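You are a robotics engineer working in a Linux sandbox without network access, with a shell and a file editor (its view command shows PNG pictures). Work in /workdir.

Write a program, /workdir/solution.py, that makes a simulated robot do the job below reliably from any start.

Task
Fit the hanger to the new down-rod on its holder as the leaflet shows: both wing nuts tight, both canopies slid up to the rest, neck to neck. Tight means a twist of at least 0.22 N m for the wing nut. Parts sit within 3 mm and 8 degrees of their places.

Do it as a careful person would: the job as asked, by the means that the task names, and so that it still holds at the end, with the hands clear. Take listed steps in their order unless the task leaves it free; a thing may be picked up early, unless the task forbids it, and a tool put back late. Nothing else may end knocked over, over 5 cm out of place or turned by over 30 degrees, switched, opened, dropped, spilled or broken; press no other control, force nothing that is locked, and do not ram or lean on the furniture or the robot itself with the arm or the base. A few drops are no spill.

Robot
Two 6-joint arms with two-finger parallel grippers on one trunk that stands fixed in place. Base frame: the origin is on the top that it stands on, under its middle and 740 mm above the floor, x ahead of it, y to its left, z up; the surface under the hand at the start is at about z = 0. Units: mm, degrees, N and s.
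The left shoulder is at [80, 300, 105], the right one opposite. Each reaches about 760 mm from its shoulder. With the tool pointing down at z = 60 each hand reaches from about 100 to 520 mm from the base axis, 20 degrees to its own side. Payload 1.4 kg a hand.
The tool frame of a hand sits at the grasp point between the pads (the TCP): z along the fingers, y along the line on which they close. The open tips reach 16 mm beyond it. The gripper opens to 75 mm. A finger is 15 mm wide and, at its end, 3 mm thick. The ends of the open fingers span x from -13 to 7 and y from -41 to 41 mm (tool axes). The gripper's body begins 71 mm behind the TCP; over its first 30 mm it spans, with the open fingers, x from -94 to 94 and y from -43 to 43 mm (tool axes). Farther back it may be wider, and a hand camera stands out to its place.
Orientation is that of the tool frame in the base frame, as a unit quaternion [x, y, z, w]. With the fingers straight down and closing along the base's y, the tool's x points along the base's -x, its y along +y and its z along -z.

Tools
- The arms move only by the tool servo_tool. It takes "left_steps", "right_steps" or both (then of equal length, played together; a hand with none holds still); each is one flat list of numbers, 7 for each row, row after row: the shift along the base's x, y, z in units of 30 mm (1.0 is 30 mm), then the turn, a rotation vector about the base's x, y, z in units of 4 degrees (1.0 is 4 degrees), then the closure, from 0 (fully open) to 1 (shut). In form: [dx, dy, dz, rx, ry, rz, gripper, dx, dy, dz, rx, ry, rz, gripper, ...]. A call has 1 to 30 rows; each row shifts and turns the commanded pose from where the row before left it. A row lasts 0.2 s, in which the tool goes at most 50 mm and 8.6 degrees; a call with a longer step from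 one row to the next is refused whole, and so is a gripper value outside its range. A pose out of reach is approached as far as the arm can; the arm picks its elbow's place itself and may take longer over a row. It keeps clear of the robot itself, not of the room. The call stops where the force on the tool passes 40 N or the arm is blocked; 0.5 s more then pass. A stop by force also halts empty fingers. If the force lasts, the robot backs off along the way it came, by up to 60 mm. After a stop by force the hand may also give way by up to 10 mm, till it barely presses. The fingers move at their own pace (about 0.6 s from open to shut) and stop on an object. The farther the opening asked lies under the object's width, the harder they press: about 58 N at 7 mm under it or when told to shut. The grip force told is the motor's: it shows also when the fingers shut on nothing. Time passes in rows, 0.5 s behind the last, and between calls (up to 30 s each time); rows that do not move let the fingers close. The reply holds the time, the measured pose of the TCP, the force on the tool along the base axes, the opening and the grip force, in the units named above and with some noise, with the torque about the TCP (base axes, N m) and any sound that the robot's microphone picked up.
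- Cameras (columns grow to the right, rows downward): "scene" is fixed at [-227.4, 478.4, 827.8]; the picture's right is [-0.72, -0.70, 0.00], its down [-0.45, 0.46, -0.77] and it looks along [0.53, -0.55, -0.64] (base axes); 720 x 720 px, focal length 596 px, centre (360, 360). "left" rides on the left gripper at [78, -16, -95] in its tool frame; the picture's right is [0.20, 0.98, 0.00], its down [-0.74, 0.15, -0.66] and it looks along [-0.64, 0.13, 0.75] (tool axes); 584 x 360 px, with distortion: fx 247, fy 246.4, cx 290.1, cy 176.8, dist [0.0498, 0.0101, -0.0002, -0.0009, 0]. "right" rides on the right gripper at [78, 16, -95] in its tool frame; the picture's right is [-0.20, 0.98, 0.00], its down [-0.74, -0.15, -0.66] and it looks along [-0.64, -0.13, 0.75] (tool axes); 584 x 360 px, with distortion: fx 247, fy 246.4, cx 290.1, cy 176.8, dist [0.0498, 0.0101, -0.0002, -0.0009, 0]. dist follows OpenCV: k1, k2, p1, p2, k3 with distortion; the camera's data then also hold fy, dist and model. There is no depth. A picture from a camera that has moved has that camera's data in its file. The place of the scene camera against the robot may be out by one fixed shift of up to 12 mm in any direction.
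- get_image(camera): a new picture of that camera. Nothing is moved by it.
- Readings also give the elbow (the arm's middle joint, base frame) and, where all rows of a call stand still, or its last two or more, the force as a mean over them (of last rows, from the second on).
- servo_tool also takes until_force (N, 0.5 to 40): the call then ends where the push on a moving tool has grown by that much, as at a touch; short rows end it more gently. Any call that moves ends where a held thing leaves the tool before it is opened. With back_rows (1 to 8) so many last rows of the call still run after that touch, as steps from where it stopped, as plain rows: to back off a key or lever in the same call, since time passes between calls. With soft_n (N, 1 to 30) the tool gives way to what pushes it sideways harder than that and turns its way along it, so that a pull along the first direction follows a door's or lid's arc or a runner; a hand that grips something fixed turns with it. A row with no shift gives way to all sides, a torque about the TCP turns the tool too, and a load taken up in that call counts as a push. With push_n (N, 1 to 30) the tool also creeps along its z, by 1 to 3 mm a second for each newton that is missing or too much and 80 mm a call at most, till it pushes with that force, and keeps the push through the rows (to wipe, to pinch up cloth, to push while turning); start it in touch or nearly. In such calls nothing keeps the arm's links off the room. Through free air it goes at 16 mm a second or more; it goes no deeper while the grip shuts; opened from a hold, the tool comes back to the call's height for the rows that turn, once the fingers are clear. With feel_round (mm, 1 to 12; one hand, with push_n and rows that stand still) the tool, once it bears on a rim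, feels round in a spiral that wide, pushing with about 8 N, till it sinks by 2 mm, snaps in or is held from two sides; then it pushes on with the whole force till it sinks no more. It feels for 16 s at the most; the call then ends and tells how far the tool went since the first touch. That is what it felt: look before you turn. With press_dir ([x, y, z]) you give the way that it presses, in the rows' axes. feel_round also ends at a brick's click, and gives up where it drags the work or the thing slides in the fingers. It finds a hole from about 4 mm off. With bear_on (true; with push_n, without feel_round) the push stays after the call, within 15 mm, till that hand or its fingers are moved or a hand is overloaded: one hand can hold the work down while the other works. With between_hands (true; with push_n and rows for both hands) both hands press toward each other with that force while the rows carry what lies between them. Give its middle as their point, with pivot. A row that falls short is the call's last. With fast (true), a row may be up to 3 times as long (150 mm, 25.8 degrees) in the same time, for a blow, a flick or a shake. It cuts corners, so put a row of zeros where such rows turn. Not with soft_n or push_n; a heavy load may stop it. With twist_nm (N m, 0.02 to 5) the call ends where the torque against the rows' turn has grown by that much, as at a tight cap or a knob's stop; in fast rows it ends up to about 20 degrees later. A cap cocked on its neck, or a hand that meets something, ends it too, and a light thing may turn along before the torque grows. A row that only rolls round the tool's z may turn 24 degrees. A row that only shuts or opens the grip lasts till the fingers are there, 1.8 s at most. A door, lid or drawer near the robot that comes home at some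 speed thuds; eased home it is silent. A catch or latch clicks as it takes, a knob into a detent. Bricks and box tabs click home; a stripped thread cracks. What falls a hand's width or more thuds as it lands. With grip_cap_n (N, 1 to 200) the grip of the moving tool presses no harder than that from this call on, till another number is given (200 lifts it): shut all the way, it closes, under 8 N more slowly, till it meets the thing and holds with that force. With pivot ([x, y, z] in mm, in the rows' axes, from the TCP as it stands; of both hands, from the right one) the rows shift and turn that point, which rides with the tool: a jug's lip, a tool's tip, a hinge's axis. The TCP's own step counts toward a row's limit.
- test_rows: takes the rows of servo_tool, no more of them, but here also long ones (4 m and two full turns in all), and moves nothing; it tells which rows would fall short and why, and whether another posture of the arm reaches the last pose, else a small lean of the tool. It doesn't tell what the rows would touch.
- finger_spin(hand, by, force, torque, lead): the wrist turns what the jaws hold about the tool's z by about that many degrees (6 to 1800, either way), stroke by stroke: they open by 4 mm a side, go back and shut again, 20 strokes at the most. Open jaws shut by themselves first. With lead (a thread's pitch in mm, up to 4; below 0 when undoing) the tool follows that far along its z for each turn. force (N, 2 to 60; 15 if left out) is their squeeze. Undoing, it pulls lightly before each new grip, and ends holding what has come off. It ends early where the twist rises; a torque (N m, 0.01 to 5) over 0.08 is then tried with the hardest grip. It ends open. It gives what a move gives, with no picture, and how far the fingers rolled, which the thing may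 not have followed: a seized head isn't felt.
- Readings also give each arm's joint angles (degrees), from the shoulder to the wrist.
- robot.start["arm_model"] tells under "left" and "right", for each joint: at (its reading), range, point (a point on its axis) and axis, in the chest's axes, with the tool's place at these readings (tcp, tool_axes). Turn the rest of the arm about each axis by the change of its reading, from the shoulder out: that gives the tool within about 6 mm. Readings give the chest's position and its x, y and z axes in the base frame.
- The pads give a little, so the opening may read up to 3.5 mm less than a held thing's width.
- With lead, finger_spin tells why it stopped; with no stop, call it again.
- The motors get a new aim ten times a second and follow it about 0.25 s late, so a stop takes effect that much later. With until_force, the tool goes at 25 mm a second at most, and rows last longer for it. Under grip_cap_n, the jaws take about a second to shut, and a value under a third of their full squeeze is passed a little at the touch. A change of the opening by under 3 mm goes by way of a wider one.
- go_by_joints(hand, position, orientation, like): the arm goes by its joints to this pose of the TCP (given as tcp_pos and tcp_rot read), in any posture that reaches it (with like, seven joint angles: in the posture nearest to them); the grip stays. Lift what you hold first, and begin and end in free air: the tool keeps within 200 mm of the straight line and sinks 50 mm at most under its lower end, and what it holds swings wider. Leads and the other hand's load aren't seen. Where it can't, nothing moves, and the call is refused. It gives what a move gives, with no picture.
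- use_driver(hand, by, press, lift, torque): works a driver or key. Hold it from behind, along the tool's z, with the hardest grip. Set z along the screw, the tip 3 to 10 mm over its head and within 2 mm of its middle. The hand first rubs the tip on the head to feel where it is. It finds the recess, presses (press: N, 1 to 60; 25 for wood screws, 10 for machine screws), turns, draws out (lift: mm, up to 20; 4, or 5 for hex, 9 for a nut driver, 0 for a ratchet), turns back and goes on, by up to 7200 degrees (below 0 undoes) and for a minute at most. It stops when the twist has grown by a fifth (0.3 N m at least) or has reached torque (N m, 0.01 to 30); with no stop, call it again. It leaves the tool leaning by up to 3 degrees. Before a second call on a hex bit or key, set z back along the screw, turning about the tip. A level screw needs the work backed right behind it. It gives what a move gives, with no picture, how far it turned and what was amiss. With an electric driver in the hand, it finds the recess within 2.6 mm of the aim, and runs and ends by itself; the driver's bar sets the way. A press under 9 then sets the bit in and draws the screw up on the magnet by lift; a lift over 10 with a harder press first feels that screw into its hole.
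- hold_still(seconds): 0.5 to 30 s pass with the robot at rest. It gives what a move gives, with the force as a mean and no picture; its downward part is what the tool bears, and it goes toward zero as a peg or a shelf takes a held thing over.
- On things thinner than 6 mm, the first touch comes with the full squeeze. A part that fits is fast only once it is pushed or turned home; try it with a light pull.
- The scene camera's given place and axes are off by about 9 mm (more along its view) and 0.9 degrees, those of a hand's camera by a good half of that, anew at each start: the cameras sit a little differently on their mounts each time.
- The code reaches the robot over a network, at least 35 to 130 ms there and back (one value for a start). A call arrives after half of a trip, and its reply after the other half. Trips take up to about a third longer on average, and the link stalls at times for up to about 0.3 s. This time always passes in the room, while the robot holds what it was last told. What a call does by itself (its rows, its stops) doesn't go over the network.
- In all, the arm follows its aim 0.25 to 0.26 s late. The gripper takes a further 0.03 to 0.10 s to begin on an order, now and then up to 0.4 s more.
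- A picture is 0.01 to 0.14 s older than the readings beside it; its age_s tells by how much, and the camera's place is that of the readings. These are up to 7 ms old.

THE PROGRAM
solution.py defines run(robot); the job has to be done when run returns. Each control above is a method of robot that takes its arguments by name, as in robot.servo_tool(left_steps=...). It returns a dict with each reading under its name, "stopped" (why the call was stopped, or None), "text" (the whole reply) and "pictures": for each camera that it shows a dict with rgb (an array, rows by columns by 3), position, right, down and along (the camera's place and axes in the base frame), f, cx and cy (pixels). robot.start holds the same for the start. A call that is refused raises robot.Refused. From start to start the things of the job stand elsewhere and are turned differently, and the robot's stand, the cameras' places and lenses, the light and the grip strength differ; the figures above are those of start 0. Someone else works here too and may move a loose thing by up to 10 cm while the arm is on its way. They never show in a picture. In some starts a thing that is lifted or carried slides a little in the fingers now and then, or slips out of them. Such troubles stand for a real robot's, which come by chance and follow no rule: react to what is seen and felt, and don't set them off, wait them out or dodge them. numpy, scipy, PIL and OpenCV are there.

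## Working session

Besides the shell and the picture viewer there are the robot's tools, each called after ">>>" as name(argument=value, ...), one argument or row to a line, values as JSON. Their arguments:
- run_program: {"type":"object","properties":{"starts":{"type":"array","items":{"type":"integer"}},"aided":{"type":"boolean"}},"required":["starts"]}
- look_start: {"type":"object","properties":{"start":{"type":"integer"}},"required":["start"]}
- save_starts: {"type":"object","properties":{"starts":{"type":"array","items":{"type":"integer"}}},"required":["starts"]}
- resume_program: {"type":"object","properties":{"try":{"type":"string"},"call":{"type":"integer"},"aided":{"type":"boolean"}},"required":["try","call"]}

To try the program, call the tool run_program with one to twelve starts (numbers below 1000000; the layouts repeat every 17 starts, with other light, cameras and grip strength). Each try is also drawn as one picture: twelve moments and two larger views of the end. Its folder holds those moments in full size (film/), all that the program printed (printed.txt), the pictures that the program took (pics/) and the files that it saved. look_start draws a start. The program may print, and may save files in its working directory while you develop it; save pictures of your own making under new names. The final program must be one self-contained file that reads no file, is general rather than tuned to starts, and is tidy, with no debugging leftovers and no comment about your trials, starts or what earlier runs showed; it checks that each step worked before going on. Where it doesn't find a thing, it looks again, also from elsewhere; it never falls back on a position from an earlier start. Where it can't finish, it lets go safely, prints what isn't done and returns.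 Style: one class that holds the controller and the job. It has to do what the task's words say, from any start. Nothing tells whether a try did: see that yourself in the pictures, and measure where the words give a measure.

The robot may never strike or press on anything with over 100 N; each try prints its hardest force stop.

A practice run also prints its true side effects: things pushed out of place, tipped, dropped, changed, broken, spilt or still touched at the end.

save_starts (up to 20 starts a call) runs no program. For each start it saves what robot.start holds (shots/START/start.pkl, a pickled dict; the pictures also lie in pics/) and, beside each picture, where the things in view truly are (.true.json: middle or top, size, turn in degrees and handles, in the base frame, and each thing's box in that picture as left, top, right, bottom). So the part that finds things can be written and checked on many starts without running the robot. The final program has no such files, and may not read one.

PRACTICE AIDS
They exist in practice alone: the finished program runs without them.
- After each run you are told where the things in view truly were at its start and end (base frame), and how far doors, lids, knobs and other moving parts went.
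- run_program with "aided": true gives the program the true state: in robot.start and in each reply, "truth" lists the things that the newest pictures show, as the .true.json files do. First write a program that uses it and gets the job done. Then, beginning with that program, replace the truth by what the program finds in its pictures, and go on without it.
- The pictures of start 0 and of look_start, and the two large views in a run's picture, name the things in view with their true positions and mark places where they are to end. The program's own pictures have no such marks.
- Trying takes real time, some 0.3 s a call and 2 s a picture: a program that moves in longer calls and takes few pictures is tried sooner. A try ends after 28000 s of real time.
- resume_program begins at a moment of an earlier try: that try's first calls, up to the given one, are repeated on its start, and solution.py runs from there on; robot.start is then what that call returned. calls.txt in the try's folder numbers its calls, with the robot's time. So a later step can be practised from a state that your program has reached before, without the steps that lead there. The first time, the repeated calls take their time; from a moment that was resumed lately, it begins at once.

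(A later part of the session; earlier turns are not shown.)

```bash
cd /workdir; ls; wc -l src/*.py; cat drive.py; cat build.py; cat probe.py
```

```text
__pycache__
an
build.py
dev.py
drive.py
fake.py
kin.py
lg.py
lib.py
nutx.py
pics
probe.py
resume.txt
runs
setm.py
shots
sol_stack.py
solution.py
src
src_021
start0
tmp
vis.py
   235 src/a_geometry.py
   383 src/b_models.py
   345 src/c_vision.py
   241 src/c_w_finding.py
   178 src/d_planning.py
  1251 src/e_job.py
  2633 total
import sys; sys.path.insert(0,'/workdir')
from probe import *
import traceback
def run(robot):
    s=Dev(robot); k=start_no(); s.troubles=0; s.patience=6
    try:
        if not s.resumed:
            s.get_ready(); s.say('stand',s.errors[:3]+np.r_[origin(k)[:2],0])
        s.work()
        for a in s.arms.values(): s.park(a)
        s.say('END')
    except Exception: s.say(traceback.format_exc())
    print('fitted',sum(map(bool,s.fitted)),'troubles',s.troubles)
import glob,os
def source(): return '\n\n'.join(open(f).read().strip('\n')+'\n' for f in sorted(glob.glob('/workdir/src/*.py')))
def write():
    if open('/workdir/lib.py').read()!=source():
        t=f'/workdir/tmp/lib{os.getpid()}.py'; open(t,'w').write(source()); os.replace(t,'/workdir/lib.py')
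if __name__=='__main__': write()
import sys; sys.path.insert(0,'/workdir')
from lib import *
import pickle,json,glob,os,re,time
np.set_printoptions(linewidth=200,suppress=True,precision=2)
LS=[-150,150,-250,150,150,50,0,-450,50,150,-400,-100,-100,150,50,-250,50]
def start_no(): return int(re.search(r'start(\d+)',os.getcwd()).group(1))
def origin(k): return np.array([460-50*(k%17==10),LS[k%17]+164,0.])
def truth_of(k):
    T={}
    for f in glob.glob(f'/workdir/shots/{k%17}/pics/*.true.json'):
        for t in json.load(open(f))['things']: T[(t['name'],tuple(t['centre']))]=t
    return [t for t in T.values() if 'size' in t and 'plug' not in t['name'] and 'leaflet' not in t['name']]
KIND={'hanger bolt':BOLT,'hanger strap':STRAP,'brass bush':BUSH,'new down-rod':ROD,'rubber reel':REEL,'wide washer':WASHER,'wing nut':NUT,'new canopy':CANOPY}
KINDS_BY={k.name:k for k in KIND.values()}
def true_things(k):
    out=[]
    for t in truth_of(k):
        kind=KIND[t['name']]; plain=t['tilt'] in ((90,) if kind is CANOPY else (0,1))
        out.append(Record(kind=kind,frame=pose(np.array(t['centre'])-origin(k)+[0,0,{ROD:.5}.get(0,0)] if 0 else np.array(t['centre'])-origin(k),turn(Z,t['yaw']+30*(kind is BOLT))),spread=spread_of(2,2,.7,.5,.5,2),plain=plain,done=False,staged=False))
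    for t in out:
        if t.kind is CANOPY and not t.plain: t.frame=pose(t.frame[:3,3],t.frame[:3,:3]@turn(Y,56.7*SIGN.get(k%17,1)))
    return out
SIGN={}
class Counter:
    def __init__(s,robot,n=0): s.r=robot; s.n=n; s.start=robot.start; s.Refused=getattr(robot,'Refused',Exception); s.texts=open('texts.txt','a'); s.truth={}
    def __getattr__(s,name):
        def f(**k):
            s.n+=1; r=getattr(s.r,name)(**k)
            for t in r.get('truth') or []: s.truth[(t['name'],tuple(t.get('centre',())))]=t
            if r.get('truth'): json.dump(list(s.truth.values()),open('truth.json','w'))
            if name!='get_image': s.texts.write(f'#{s.n} {name} { {a:(b if "steps" not in a else len(b)//7) for a,b in k.items()} }\n{r.get("text")}\n'); s.texts.flush()
            return r
        return f
class Pk(pickle.Pickler):
    def persistent_id(s,o): return o.name if isinstance(o,Record) and hasattr(o,'pinches') else 'Y' if o is Y else None
class Unpk(pickle.Unpickler):
    def persistent_load(s,n): return Y if n=='Y' else KINDS_BY[n]
def save(o,f):
    with open(f,'wb') as h: Pk(h).dump(o)
def unsave(f):
    with open(f,'rb') as h: return Unpk(h).load()
class Dev(HangerFitter):
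    def __init__(s,robot):
        s.logf=open('log.txt','a'); s.t0=time.process_time()
        if robot.start.get('time_s',0)>0.5:
            src,n=open('/workdir/resume.txt').read().split(); s.__dict__.update(unsave(f'/workdir/runs/{src}/ck{int(n):04d}.pk')); s.robot=Counter(robot,int(n)); s.resumed=True; s.upgrade()
        else: s.resumed=False; super().__init__(Counter(robot))
    def upgrade(s):
        if 'fitted' not in s.__dict__:
            done=[t for t in s.things if t.done]; s.fitted=[None]*13
            for k,st in enumerate(STEPS):
                c=[t for t in done if t.kind is st.kind]
                if c: s.fitted[k]=min(c,key=lambda t:np.linalg.norm(t.frame[:3,3]-st.targets[0].frames[0][:3,3])); done=[t for t in done if t is not s.fitted[k]]
            for t in s.things: t.moves=t.replans=0; t.hanging=False; t.plan=getattr(t,'plan',None)
            s.misses,s.upset,s.setbacks,s.last_seen=[],False,0,None; s.__dict__.pop('bolts'); s.__dict__.pop('rod')
            for a in s.arms.values(): a.expected=a.reading; a.trimming=.5; a.lens=lens_of(s.robot.get_image(camera=a.name)['pictures'][a.name])
    def trim(s,arm):
        root=ROOTS[arm.name]; unit_sag=gravity_torques(arm.joints,[(6,1.0,arm.load.grip[:3,3] if arm.load else np.zeros(3))])
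        with open('sag.txt','a') as f: print(json.dumps([s.robot.n,arm.name,arm.load.thing.kind.name if arm.load else '',difference(arm.reading,arm.expected).round(2).tolist(),(arm.joints-joints_for(root,arm.expected)).round(3).tolist(),unit_sag.round(3).tolist(),arm.way.tolist()]),file=f)
        super().trim(arm)
    def say(s,*a):
        a=[round(float(x),2) if isinstance(x,(float,np.floating)) else x for x in a]
        print(f'#{s.robot.n} t{s.reply.get("time_s",0):.0f} c{time.process_time()-s.t0:.0f}',*a,file=s.logf,flush=True)
    def checkpoint(s,tag=''):
        d={k:v for k,v in s.__dict__.items() if k not in('robot','logf','t0','resumed','last','fits','views')}; d['reply']={k:v for k,v in s.reply.items() if k!='pictures'}
        save(d,'ck%04d.pk'%s.robot.n); s.say('CHECKPOINT',tag)
    def look(s,arm):
        v=super().look(arm); v.n=s.robot.n; v.hand=arm.name; s.keep(v); s.say('look',arm.name[0],int(v.anchored),v.found.share,int(v.found.total),v.found.loose); return v
    def keep(s,v):
        arm=s.arms[v.hand]
        save(Record(jpg=cv2.imencode('.png',v.rgb)[1],lens=v.lens,camera=v.camera,tool=v.tool,width=v.width,hand=v.hand,n=v.n,anchored=v.anchored,things=s.things,load=arm.load,links={h:link_frames(s.root(a),s.posture(a)) for h,a in s.arms.items()},stand=s.stand()),'v%04d.pk'%v.n)
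    def refine(s,arm,thing,view,*a,**k):
        f=thing.frame; ok=super().refine(arm,thing,view,*a,**k); s.say('  refine',thing.kind.name,ok,s.last.share,int(s.last.total),difference(s.last.frame,f),thing.frame[:3,3]); s.keep(view); return ok
    def refine_grip(s,arm,view,*a,**k):
        f=arm.load.grip; ok=super().refine_grip(arm,view,*a,**k); s.say('  grip',ok,[(round(x.share,2),int(x.total)) for x in s.fits].__repr__().replace('np.float64',''),difference(arm.load.grip,f),'sd',np.linalg.norm(arm.load.spread,axis=1)); s.keep(view); return ok
```

```bash
cd /workdir; sed -n 1,520p src/e_job.py
```

```text
# --------------------------------------------------------------------------
# The controller and the job
# --------------------------------------------------------------------------

DEAD_BAND = np.array([0.07, 0.23, 0.16, 0.42, 0.38, 0.45])
LEAST_STEP = np.array([0.02, 0.02, 0.025, 0.04, 0.05, 0.12])
STIFFNESS = np.radians([80, 80, 80, 10, 10, 10])
BASE_PLAY = 0.12
WRIST_PLAY = np.array([0, 0, 0, 0.2, 0.2, 0])
# An arm's errors: joint offsets, give under gravity, passing slack, and its foot's shift and tilt.
OFFSETS, GIVE, SLACK, FOOT = slice(0, 6), slice(6, 12), slice(12, 18), slice(18, 23)
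USUAL_ERRORS = np.r_[np.zeros(6), 0, 0.035, 0.07, 0.15, 0.2, 0, np.zeros(8), -1, 0, -0.6]
ERROR_SIZES = np.r_[1.6, 1.6, 1.8, 2.8, 2.6, 2.8, 0.001, 0.015, 0.05, 0.12, 0.15, 0.1,
                    0.11, 0.07, 0.08, 0.09, 0.09, 0.12, 9, 3, 2, 0.3, 0.4]
STAND_SIZES = np.array([14.0, 14.0, 1.0])
WATCHED = slice(-6, None)
VIEW_NOISE = spread_of(0.2, 0.2, 0.2, 0.07, 0.07, 0.07)
GRIP_DOUBT = spread_of(0.6, 0.3, 0.6, 0.8, 1.5, 1.5)
WOBBLE = spread_of(1.5, 2, 1.5, 5, 4, 5)
SLIDE = spread_of(2.5, 0.3, 2.5, 1.5, 7, 1.5)
BOLT_PLAY = np.c_[spread_of(0.25, 0.25, 0.1, 0, 0, 1), [0.3, 0, 0, 0, 0.8, 0], [0, -0.3, 0, 0.8, 0, 0]]
ROD_PLAY = np.c_[spread_of(0.3, 0.4, 0.3, 0.05, 1, 0.01), [0.8, 0, 0, 0, 0, 0.34]]
PARKED = np.array([70.0, -25, 105, 70, 0, 0])
TIGHT = 0.4
UNSEEN = block(-380, 200, -740, 360, 0, 48)
UNDER_SHELF = block(88, 275, -349, 35, 0, 60)
WORKROOM = block(-45, 45, -420, 30, 0, 130)
ROD_ROOM = block(-42, 42, -425, REST_END, 0, 100)
SPOTS = lattice(np.arange(-370, 211, 20), np.arange(-710, 331, 20), [14])
# Offsets for one try after another: along and across the line of sight, and for a bolt's head about its shank.
PECKS = np.array([[0, 0, 0], [0, 0, 0], [1, 0, 0], [-1, 0, 0], [0, 0.9, 10], [0, -0.9, -10], [0, 0, 20], [2, 0, 0],
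                  [-2, 0, 0], [1, 1, -20], [-1, -1, 10], [1, -1, -10], [-1, 1, 30], [0, 0, 0]])


class Trouble(Exception):
    """A step did not work as meant."""


class Missing(Trouble):
    """A part is not where it was last seen."""


class HangerFitter:
    """All poses are kept in the bench's frame; only readings and aims are in the robot's base frame."""

    def __init__(self, robot):
        self.robot = robot
        self.errors = np.r_[np.zeros(3), USUAL_ERRORS, USUAL_ERRORS, np.zeros(6)]
        self.sizes = np.r_[STAND_SIZES, ERROR_SIZES, ERROR_SIZES, np.zeros(6)]
        self.watched = None
        self.doubt = np.diag(self.sizes ** 2)
        self.arms = {}
        for k, hand in enumerate(HANDS):
            reading = self.reading_in(robot.start, hand)
            self.arms[hand] = Record(
                name=hand, index=3 + len(ERROR_SIZES) * k + np.arange(len(ERROR_SIZES)), aim=reading, closure=0.0,
                joints=joints_for(ROOTS[hand], reading), play=0.0, expected=reading, trimming=0.3,
                load=None, parked=PARKED * [1 - 2 * k, 1, 1, 1, 1, 1],
                mount=inverse(reading) @ camera_of(robot.start["pictures"][hand]), blur=0.0,
                lens=lens_of(robot.start["pictures"][hand]))
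        self.note(robot.start)
        self.things, self.fitted, self.chance = [], [None] * len(STEPS), np.random.default_rng(0)
        self.searching, self.last_seen, self.misses, self.upset, self.setbacks = True, None, [], False, 0

    @property
    def bolts(self):
        return self.fitted[:2]

    @property
    def rod(self):
        return self.fitted[4]

    def is_fitted(self, thing):
        return any(thing is other for other in self.fitted)

    # ---- where the arms truly are ----

    @staticmethod
    def reading_in(reply, hand):
        return pose(reply[hand + "_tcp_pos"], Rotation.from_quat(reply[hand + "_tcp_rot"]).as_matrix())

    def note(self, reply):
        self.reply = reply
        for hand, arm in self.arms.items():
            self.note_pose(arm, self.reading_in(reply, hand))
            arm.width = reply[hand + "_gripper_width"]
            arm.force = np.array(reply[hand + "_contact_force"])

    def note_pose(self, arm, reading):
        """Take a new reading; what was known of the joints' slack fades as they move."""
        joints = joints_for(ROOTS[arm.name], reading)
        keep = np.ones(len(self.errors))
        keep[arm.index[SLACK]] = np.exp(-np.abs(joints - arm.joints).max() / 25 - np.abs(joints - arm.joints) / 8)
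        self.errors *= keep
        self.doubt = self.doubt * np.outer(keep, keep) + np.diag((1 - keep ** 2) * self.sizes ** 2)
        arm.play = np.clip(arm.play + joints[0] - arm.joints[0], -BASE_PLAY, BASE_PLAY)
        arm.joints, arm.reading = joints, reading

    def root(self, arm, errors=None):
        errors = self.errors if errors is None else errors
        foot = errors[arm.index[FOOT]]
        stand = pose((*errors[:2], 0), turn(Z, errors[2]))
        return stand @ ROOTS[arm.name] @ pose(foot[:3], turn([*foot[3:], 0]))

    def joint_errors(self, arm, joints, errors=None):
        own = (self.errors if errors is None else errors)[arm.index]
        torques = gravity_torques(joints)
        return own[OFFSETS] + own[GIVE] * torques + own[SLACK] + WRIST_PLAY * np.tanh(torques / 0.15)

    def posture(self, arm, errors=None):
        return arm.joints + self.joint_errors(arm, arm.joints, errors) - arm.play * np.eye(6)[0]

    def tool(self, arm, errors=None):
        return tool_at(self.root(arm, errors), self.posture(arm, errors))

    def picture(self, arm):
        rgb = self.robot.get_image(camera=arm.name)["pictures"][arm.name]["rgb"]
        view = Record(rgb=sharpened(rgb, arm.blur), plain=rgb, lens=arm.lens, camera=arm.mount, fields={},
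                      width=arm.width, arm=arm)
        view.hidden = gripper_mask(view, np.eye(4), arm.width)
        return view

    def find_mount(self, arm, views):
        """Where the camera sits on the gripper and how it blurs, from the fingers in views at several openings."""
        def rim(line):
            return (line.materials[:, 0] != line.materials[:, 1]) & (line.points[:, 2] > -45)

        def tips(view):
            line = outline(view, finger_mesh(view.width), np.eye(4))
            return subset(line, rim(line) & (line.points[:, 2] > -25))

        shifts, scores = lattice(*[np.arange(-15, 15.1, 1.5)] * 3), 0
        for view in views:
            view.camera = arm.mount
            line = tips(view)
            scores = scores + edge_scores(view, line.points - shifts[:, None], line.normals, 3).sum(1)
        centre = pose(arm.mount[:3, 3])
        found = fit(views, [placed(finger_mesh(view.width), inverse(centre)) for view in views], centre,
                    spread_of(4, 4, 4, 0.3, 0.3, 0.3), (5, 3, 2, 2), keep=lambda line: rim(
                        Record(materials=line.materials, points=apply(centre, line.points))),
                    errors=np.r_[-shifts[scores.argmax()] / 4, 0, 0, 0])
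        arm.mount = centre @ inverse(found.frame) @ arm.mount
        for view in views:
            view.camera = arm.mount
        arm.blur = np.median(np.concatenate([[0.5], *[blurs_along(view, tips(view)) for view in views]]))
        self.say("mount", arm.name, found.share, arm.blur, arm.mount[:3, 3])  #dev

    def camera_slopes(self, arm, point):
        """How a point that rides with the camera moves and turns with each of the errors."""
        tool, slopes = self.tool(arm), np.zeros((6, len(self.errors)))
        rider = inverse(tool) @ pose(point)
        for k in (0, 1, 2, *arm.index):
            errors = self.errors.copy()
            errors[k] += 0.01
            slopes[:, k] = difference(self.tool(arm, errors) @ rider, tool @ rider) / 0.01
        return slopes

    def unsureness(self, arm):
        """How far the tool may be from where it is thought to be."""
        slopes = self.camera_slopes(arm, self.tool(arm)[:3, 3])[:3]
        return min(1.5 * np.sqrt(np.linalg.eigvalsh(slopes @ self.doubt @ slopes.T)[-1]), 35.0)

    def absorb(self, found, slopes, spread, doubt):
        """Update the errors from a fit within the spread, whose pose depends on them by the slopes."""
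        gain = doubt @ np.linalg.solve(spread, slopes).T
        self.errors = self.errors + gain @ found.errors
        self.doubt = doubt - gain @ (np.eye(6) - found.doubt) @ gain.T
        if self.watched:
            self.watched.frame = nudged(self.watched.frame, self.errors[WATCHED])
            self.watched.spread = root_of(self.doubt[WATCHED, WATCHED])
        self.errors[WATCHED] = 0

    def place_camera(self, arm, view):
        """Set the view's camera from the readings, and improve it and the arm's errors from the bench's edges."""
        camera = view.camera = self.tool(arm) @ arm.mount
        centre = pose(camera[:3, 3])
        slopes = -self.camera_slopes(arm, camera[:3, 3])
        mesh, around = placed(BENCH_MESH, inverse(centre)), self.scenery(bench=False)
        more = np.zeros(len(self.errors))
        more[arm.index] = 0.3 * ERROR_SIZES
        best = None
        for doubt in (self.doubt, self.doubt + np.diag(more ** 2)):
            spread = root_of(slopes @ doubt @ slopes.T + VIEW_NOISE ** 2)
            found = fit_bench(view, mesh, centre, spread, around)
            needed = max(np.interp(found.loose, (1.5, 5), (0.45, 0.6)), best[0].share + 0.1 if best else 0)
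            if found.share > needed and found.support > np.interp(found.loose, (1.5, 8), (20, 110)):
                best = found, slopes, spread, doubt
            if found.loose > 8 or found.share > 0.58 or found.total < 200:
                break
        view.anchored = best is not None
        view.found = best[0] if best else found  #dev
        if best:
            self.absorb(*best)
            view.camera = nudged(camera, -best[2] @ best[0].errors)
        view.tool = view.camera @ inverse(arm.mount)
        return view

    def scenery(self, without=(), bench=True):
        meshes = [placed(thing.kind.mesh, thing.frame) for thing in self.things
                  if not any(thing is skipped for skipped in without)] + [BENCH_MESH] * bench
        return joined(*meshes) if meshes else None

    def look(self, arm):
        view = self.picture(arm)
        self.carry_along(arm, self.tool(arm))
        self.place_camera(arm, view)
        self.carry_along(arm, view.tool)
        return view

    @staticmethod
    def carry_along(arm, tool):
        if arm.load:
            arm.load.thing.frame = tool @ arm.load.grip

    def calibrate(self):
        """Find the cameras' true mounts from pictures of the fingers at several openings."""
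        views = {hand: [] for hand in HANDS}
        for closure in (0.0, 0.5, 0.8, 1.0):
            rows = [0.0] * 6 + [closure]
            self.note(self.robot.servo_tool(left_steps=rows * 3, right_steps=rows * 3))
            for hand, arm in self.arms.items():
                arm.closure = closure
                views[hand].append(self.picture(arm))
                views[hand][-1].hidden = None
        for hand, arm in self.arms.items():
            self.find_mount(arm, views[hand])

    # ---- moving ----

    def send(self, arm, aims, still=0, **options):
        """Play a row for each aim, then rows that stand still. False where the robot stopped short."""
        rows, last = [], arm.aim
        for aim in aims:
            step = difference(aim, last)
            count = int(max(np.linalg.norm(step[:3]) / 48, np.linalg.norm(step[3:]) / 8.4)) + 1
            rows += [np.r_[step[:3] / 30 / count, step[3:] / 4 / count, arm.closure]] * count
            last = aim
        rows += [np.r_[np.zeros(6), arm.closure]] * still
        for first in range(0, len(rows), 30):
            steps = {arm.name + "_steps": np.concatenate(rows[first:first + 30]).tolist()}
            self.note(self.robot.servo_tool(**steps, **options))
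            if self.reply["stopped"] or "out of reach" in self.reply["text"]:
                arm.aim, arm.trimming = arm.reading, 0.6
                return False
        arm.aim = last
        return True

    def follow(self, arm, postures, still=0, **options):
        """Go through true postures, each joint's aim leading by what friction and the load's weight hold it back."""
        wanted = postures - self.joint_errors(arm, postures)
        wanted = postures - self.joint_errors(arm, wanted)
        aims, last, play, way = [], arm.joints - arm.play * np.eye(6)[0], arm.play, np.zeros(6)
        for joints in wanted:
            moving = np.abs(joints - last) > LEAST_STEP
            way, last = np.where(moving, np.sign(joints - last), way), np.where(moving, joints, last)
            play = way[0] * BASE_PLAY if way[0] else play
            aims.append(joints + way * DEAD_BAND + play * np.eye(6)[0])
        if arm.load:
            aims -= gravity_torques(postures, [(6, arm.load.thing.kind.mass, arm.load.grip[:3, 3])]) / STIFFNESS
        arm.expected = tool_at(ROOTS[arm.name], wanted[-1] + play * np.eye(6)[0])
        arm.way = way  #dev
        return self.send(arm, tool_at(ROOTS[arm.name], np.clip(aims, JOINT_LOW + 0.5, JOINT_HIGH - 0.5)), still, **options)

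    def trim(self, arm):
        """At rest in free air: rows are relative, so take a share of the miss as an error in the aim kept track of."""
        miss = difference(arm.reading, arm.expected)
        arm.aim = nudged(arm.aim, arm.trimming * np.clip(miss, -4, 4))
        arm.trimming = max(arm.trimming / (1 + arm.trimming), 0.18)

    def other(self, arm):
        return self.arms[HANDS[arm.name == "left"]]

    def stand(self):
        return pose((*self.errors[:2], 0), turn(Z, self.errors[2]))

    def obstacles(self, arm, without=(), planning=False):
        """All that this arm must keep off; when planning, the other arm counts as parked."""
        other = self.other(arm)
        loads = [held.load.thing for held in self.arms.values() if held.load]
        things = [moved(thing.kind.solids, thing.frame) for thing in self.things
                  if not any(thing is skipped for skipped in (*without, *loads))]
        links = link_frames(self.root(other), other.parked if planning else self.posture(other))
        return np.concatenate([BENCH_SOLIDS, moved(ROBOT_SOLIDS, self.stand()), arm_solids(links), *things]
                              + [UNSEEN] * self.searching)

    def balls(self, arm):
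        balls = gripper_balls(arm.name, arm.width)
        if arm.load:
            own = arm.load.thing.kind.balls
            balls = np.r_[balls, np.c_[apply(arm.load.grip, own[:, :3]), own[:, 3]]]
        return balls

    def travel(self, arm, goal):
        """Go to a tool pose through free air, the slower the nearer anything is, and come to rest there."""
        root, balls, solids = self.root(arm), self.balls(arm), self.obstacles(arm)
        path = free_path(root, self.posture(arm), joints_for(root, goal), balls, solids, 22 + self.unsureness(arm),
                         self.joint_errors(arm, arm.joints))
        if path is None:
            raise Trouble("no free way")
        tools = tool_at(root, path)
        lengths = np.linalg.norm(np.diff(carried(tools, balls), axis=0), axis=2).max(1)
        turns = np.linalg.norm(turn_of(tools[1:, :3, :3] @ tools[:-1, :3, :3].transpose(0, 2, 1)), axis=1)
        speeds = np.clip(8 + 1.2 * clearance(root, path, balls, solids), 10, 45)
        times = np.r_[0, np.cumsum(np.maximum(lengths / speeds[1:], turns / 7.5))]
        ramp = np.linspace(0, 1, int(times[-1]) + 4)[1:]
        ramp = np.cumsum(np.minimum(np.minimum(ramp, ramp[::-1]) * len(ramp) / 3, 1))
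        postures = np.stack([np.interp(ramp / ramp[-1] * times[-1], times, column) for column in path.T], 1)
        if not self.follow(arm, postures, 3):
            raise Trouble("the arm was stopped on its way")
        self.trim(arm)

    def park(self, arm):
        if np.abs(self.posture(arm) - arm.parked).max() > 5:
            self.travel(arm, tool_at(self.root(arm), arm.parked))

    def glide(self, arm, goal, speed=6.0, still=0):
        """Go straight to a tool pose, by speed millimetres a row."""
        step = difference(goal, self.tool(arm))
        count = int(max(np.linalg.norm(step[:3]), 2 * np.linalg.norm(step[3:])) / speed) + 1
        postures = joints_for(self.root(arm), between(self.tool(arm), goal, count))
        if not self.follow(arm, postures, still):
            raise Trouble("the hand was stopped")
        self.carry_along(arm, self.tool(arm))

    def hover(self, arm, goal, speed=6.0):
        """Go straight to a tool pose in free air and come to rest there."""
        self.glide(arm, goal, speed, still=3)
        self.trim(arm)

    def set_jaws(self, arm, opening, still=2, **options):
        arm.closure = float(np.clip(1 - opening / OPEN, 0, 1))
        self.send(arm, [], still, **options)

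    def shut(self, arm, force):
        for _ in range(4):
            before = arm.width
            self.set_jaws(arm, 0, still=2, grip_cap_n=force)
            if abs(arm.width - before) < 0.5 or self.reply[arm.name + "_gripper_force"] > 0.5 * min(force, 50):
                break

    # ---- choosing poses ----

    def reach_costs(self, arm, tools):
        """The postures for tool poses, and a cost that grows as they near the joints' limits."""
        joints = joints_for(self.root(arm), tools)
        margin = joint_margin(joints - self.joint_errors(arm, arm.joints))
        return joints, np.where(margin > 3, np.maximum(14 - margin, 0) ** 2 / 40, np.inf)

    def pose_costs(self, arm, stages, opening, solids):
        """Costs for hands that pass through stages: pairs of tool poses and the gap wanted there."""
        balls = gripper_balls(arm.name, opening)
        stages = [(*self.reach_costs(arm, tools), gap) for tools, gap in stages]
        costs = np.max([cost for _, cost, _ in stages], 0)
        for joints, _, wanted in stages:
            left = np.flatnonzero(np.isfinite(costs))
            if len(left):
                unique, back = np.unique(joints[left].round(2), axis=0, return_inverse=True)
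                gaps = clearance(self.root(arm), unique, balls, solids, spare=4.0)[back.ravel()]
                costs[left] += np.where(gaps > 1.2, 3 * np.maximum(1 - gaps / wanted, 0) ** 2, np.inf)
        return costs

    def can_reach(self, arm, tool, opening, thing, give):
        """Whether the hand, if raised by give, could still stand at this pose around the thing."""
        joints = joints_for(self.root(arm), shifted(tool, give * Z))
        gap = clearance(self.root(arm), joints, gripper_balls(arm.name, opening), self.obstacles(arm, [thing]))[0]
        return gap > 0.5 and joint_margin(joints - self.joint_errors(arm, arm.joints)) > 1

    def lookouts(self, arm, points, near, far, unlike=(), steep=50):
        """Batches of tool poses from which the camera sees one of the points, the handiest first.

        Those that look along a direction in unlike come last.
        """
        chance, count = self.chance, 4000
        points = np.atleast_2d(points)[chance.integers(len(np.atleast_2d(points)), size=count)]
        towards = unit(np.c_[chance.uniform(-1, 1, (count, 2)) * np.tan(np.radians(steep)), -np.ones(count)])
        rays = unit(np.c_[chance.uniform(-0.35, 0.35, count), chance.uniform(-0.45, -0.12, count), np.ones(count)])
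        frames = []
        for ahead, other in ((towards, chance.normal(size=(count, 3))), (rays, X)):
            aside = unit(np.cross(ahead, other))
            frames.append(np.stack([aside, np.cross(ahead, aside), ahead], -1))
        cameras, ranges = np.tile(np.eye(4), (count, 1, 1)), chance.uniform(near, far, count)
        cameras[:, :3, :3] = frames[0] @ frames[1].transpose(0, 2, 1)
        cameras[:, :3, 3] = points - towards * ranges[:, None]
        tools = cameras @ inverse(arm.mount)
        joints, costs = self.reach_costs(arm, tools)
        costs += self.effort(arm, joints) + (ranges - near) / 40 + 6 * (1 + towards[:, 2])
        for direction in unlike:
            costs += 8 * np.maximum(1 - np.degrees(np.arccos(np.clip(towards @ direction, -1, 1))) / 35, 0)
        order = np.argsort(costs)[:min(np.isfinite(costs).sum(), 600)]
        balls, solids, gap = self.balls(arm), self.obstacles(arm), 18 + self.unsureness(arm)
        for first in range(0, len(order), 50):
            batch = order[first:first + 50]
            sight = points[batch, None] - towards[batch, None] * np.linspace(12, near, 25)[:, None]
            free = gaps_to(BENCH_SOLIDS, sight, np.linspace(1, 10, 25)) > 0
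            free &= clearance(self.root(arm), joints[batch], balls, solids) > gap
            if free.any():
                yield tools[batch[free]]

    def effort(self, arm, joints):
        return np.abs((joints - self.posture(arm)) * [1, 1, 1, 0.6, 0.6, 0.4]).max(-1) / 40

    def holds_for(self, arm, thing, frame, solids):
        """The grasps of the thing lying at this frame that the arm can make: holds in its frame, widths and costs."""
        tools, widths = grasps_of(thing.kind, frame)
        costs = (np.degrees(np.arccos(-tools[:, 2, 2].clip(-1, 1))) / 35) ** 2
        for width in set(widths):
            own = tools[widths == width]
            costs[widths == width] += self.pose_costs(arm, visits(own, 25 * Z), width + thing.kind.slack, solids)
        grasps = Record(holds=inverse(frame) @ tools, widths=widths, leads=np.tile(Z, (len(tools), 1)), costs=costs)
        return subset(grasps, np.isfinite(costs))

    def awkward_holds_for(self, arm, thing, solids):
        """The same for the best few grasps in any attitude."""
        kind, grasps = thing.kind, awkward_grasps(thing.kind, thing.frame, self.chance)
        costs = grasps.costs + self.reach_costs(arm, grasps.tools)[1]
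        costs[carried(grasps.tools, gripper_balls(arm.name, 30)[::7])[..., 2].min(1) < -2] = np.inf
        grasps = subset(grasps, np.argsort(costs)[:min(np.isfinite(costs).sum(), 2500)])
        for width in set(grasps.widths):
            own = grasps.widths == width
            stages = visits(grasps.tools[own], leads=grasps.leads[own])
            grasps.costs[own] += self.pose_costs(arm, stages, width + kind.slack, solids)
        best = np.argsort(grasps.costs)[:min(np.isfinite(grasps.costs).sum(), 150)]
        best = (k for k in best if fits_between(kind, thing.frame, grasps.tools[k], grasps.widths[k], grasps.leads[k], solids))
        grasps.holds = inverse(thing.frame) @ grasps.tools
        return subset(grasps, list(islice(best, 25)))

    def sight_costs(self, arm, marks, tools):
        """How badly the camera sees marks (poses, marks, 3) from these tool poses: aslant, or not at all."""
        cameras = tools @ arm.mount
        sights = marks - cameras[:, None, :3, 3]
        seen = in_frame(arm.lens, to_pixels(arm.lens, sights @ cameras[:, :3, :3]), 30)
        return (6 * (1 + unit(sights)[..., 2]) + 3 * ~seen).mean(1)

    def plan(self, arm, thing, grasps, target, solids):
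        """The best of these grasps with which the arm takes the thing to the target, or None."""
        kind, best = thing.kind, None
        goals = np.concatenate([frame @ kind.symmetries[:None if target.any_way_round else 1] for frame in target.frames])
        for width in set(grasps.widths):
            own = subset(grasps, grasps.widths == width)
            ends = (goals[:, None] @ own.holds).reshape(-1, 4, 4)
            stages = visits(ends, -target.way * (target.entry + target.approach))
            stages += [(turned(np.eye(4), turn(Z, -angle), target.marks[0]) @ stages[0][0], 6)
                       for angle in np.arange(target.sweep, 0, -30)]
            costs = self.pose_costs(arm, stages, width + kind.slack - 2, solids)
            if target.care:
                costs += target.care * self.sight_costs(arm, target.marks[None], ends)
            costs = costs.reshape(len(goals), -1) + own.costs
            goal, hold = np.unravel_index(costs.argmin(), costs.shape)
            if costs.min() < (best.cost if best else np.inf):
                best = Record(arm=arm, thing=thing, target=target, cost=costs.min(), hold=own.holds[hold], width=width,
                              lead=own.leads[hold], goal=goals[goal], aside=np.zeros(3), twist=0.0, awkward=False)
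        return best

    def best_plan(self, thing, grasps, targets, solids):
        """The best plan of both arms; the later targets are second choices."""
        best = None
        for rank, target in enumerate(targets):
            for hand, arm in self.arms.items():
                if len(grasps[hand].holds) and (best is None or best.cost > 1.5 * rank):
                    plan = self.plan(arm, thing, grasps[hand], target, solids[hand])
                    if plan and (best is None or plan.cost + 1.5 * rank < best.cost):
                        best, plan.cost = plan, plan.cost + 1.5 * rank
        return best

    def free_spots(self, thing):
        """Places on the mat with room around them, the roomiest and handiest first."""
        spots = lattice(np.arange(-300, -40, 20), np.arange(-620, 380, 20), [20])
        solids = np.r_[self.obstacles(self.arms["left"], [thing], planning=True), WORKROOM]
        room = distances(solids, spots * [1, 1, 0.2]).min(0) - min(thing.kind.radius, 60)
        reach = np.min([np.abs(np.linalg.norm(spots - self.root(arm)[:3, 3], axis=1) - 370)
                        for arm in self.arms.values()], 0)
        merit = np.minimum(room, 60) - reach / 5 - np.linalg.norm(spots - thing.frame[:3, 3], axis=1) / 20
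        chosen = []
        for spot in spots[np.argsort(-merit)][:(room > 12).sum()]:
            if room[(spots == spot).all(1)][0] > 12 and all(np.linalg.norm(spot - other) > 70 for other in chosen):
                chosen.append(spot)
        return np.array(chosen) * [1, 1, 0]

    def staging_plan(self, thing, grasps, targets, solids, limit):
        """A plan to lay the thing down where it can be taken anew for the targets, at a cost under the limit."""
        kind, best, found = thing.kind, None, 0
        rest = kind.rests[kind is CANOPY]
        for spot in self.free_spots(thing)[:6]:
            for yaw in range(0, 1 if kind.turns > 2 and kind is not CANOPY else 360, 30):
                frame = pose(spot, turn(Z, yaw)) @ rest
                if distances(solids["left"], apply(frame, kind.corners[::5])).min() < 8:
                    continue
                anew = {hand: self.holds_for(arm, thing, frame, solids[hand]) for hand, arm in self.arms.items()}
                second = self.best_plan(thing, anew, targets, solids)
                if second and second.cost < limit:
                    first = self.best_plan(thing, grasps, [on_mat([frame])], solids)
                    if first and max(first.cost, second.cost) < limit:
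                        found += 1
                        first.cost += second.cost
                        best = first if best is None or first.cost < best.cost else best
            if found > 2 or best and best.cost < 6:
                break
        return best

    def rescue_plan(self, thing, grasps, solids):
        """A plan to bring the thing to a roomy spot, turned towards lying flat as far as the hand can."""
        kind, axes, best = thing.kind, thing.frame[:3, :3], None
        up = np.sign(axes[2, 2]) * Z if kind.flips else Z
        righting = turn_of(turn_onto(axes[:, 2], up)) * all(kind is not other for other in (CANOPY, ROD, BOLT))
        spots = self.free_spots(thing)[:3]
        for left in np.arange(0, np.linalg.norm(righting) + 5, 10) if len(spots) else ():
            leaning = turn(righting, 1 - left / max(np.linalg.norm(righting), 1)) @ axes
            rest = pose((0, 0, 1.5 - (kind.corners @ leaning[2]).min()), leaning)
            frames = [pose(spot, turn(Z, yaw)) @ rest for spot in spots for yaw in range(0, 360, 20)]
            plan = self.best_plan(thing, grasps, [on_mat(frames, False)], solids)
            if plan and (best is None or plan.cost + left / 5 < best.cost):
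                best, plan.cost, plan.awkward = plan, plan.cost + left / 5, True
        return best

    def options(self, things):
        for thing in things:
            solids = {hand: self.obstacles(arm, [thing], planning=True) for hand, arm in self.arms.items()}
            yield thing, {hand: self.holds_for(arm, thing, thing.frame, solids[hand]) for hand, arm in self.arms.items()}, solids

    def choose(self, things, targets, straight=True):
```

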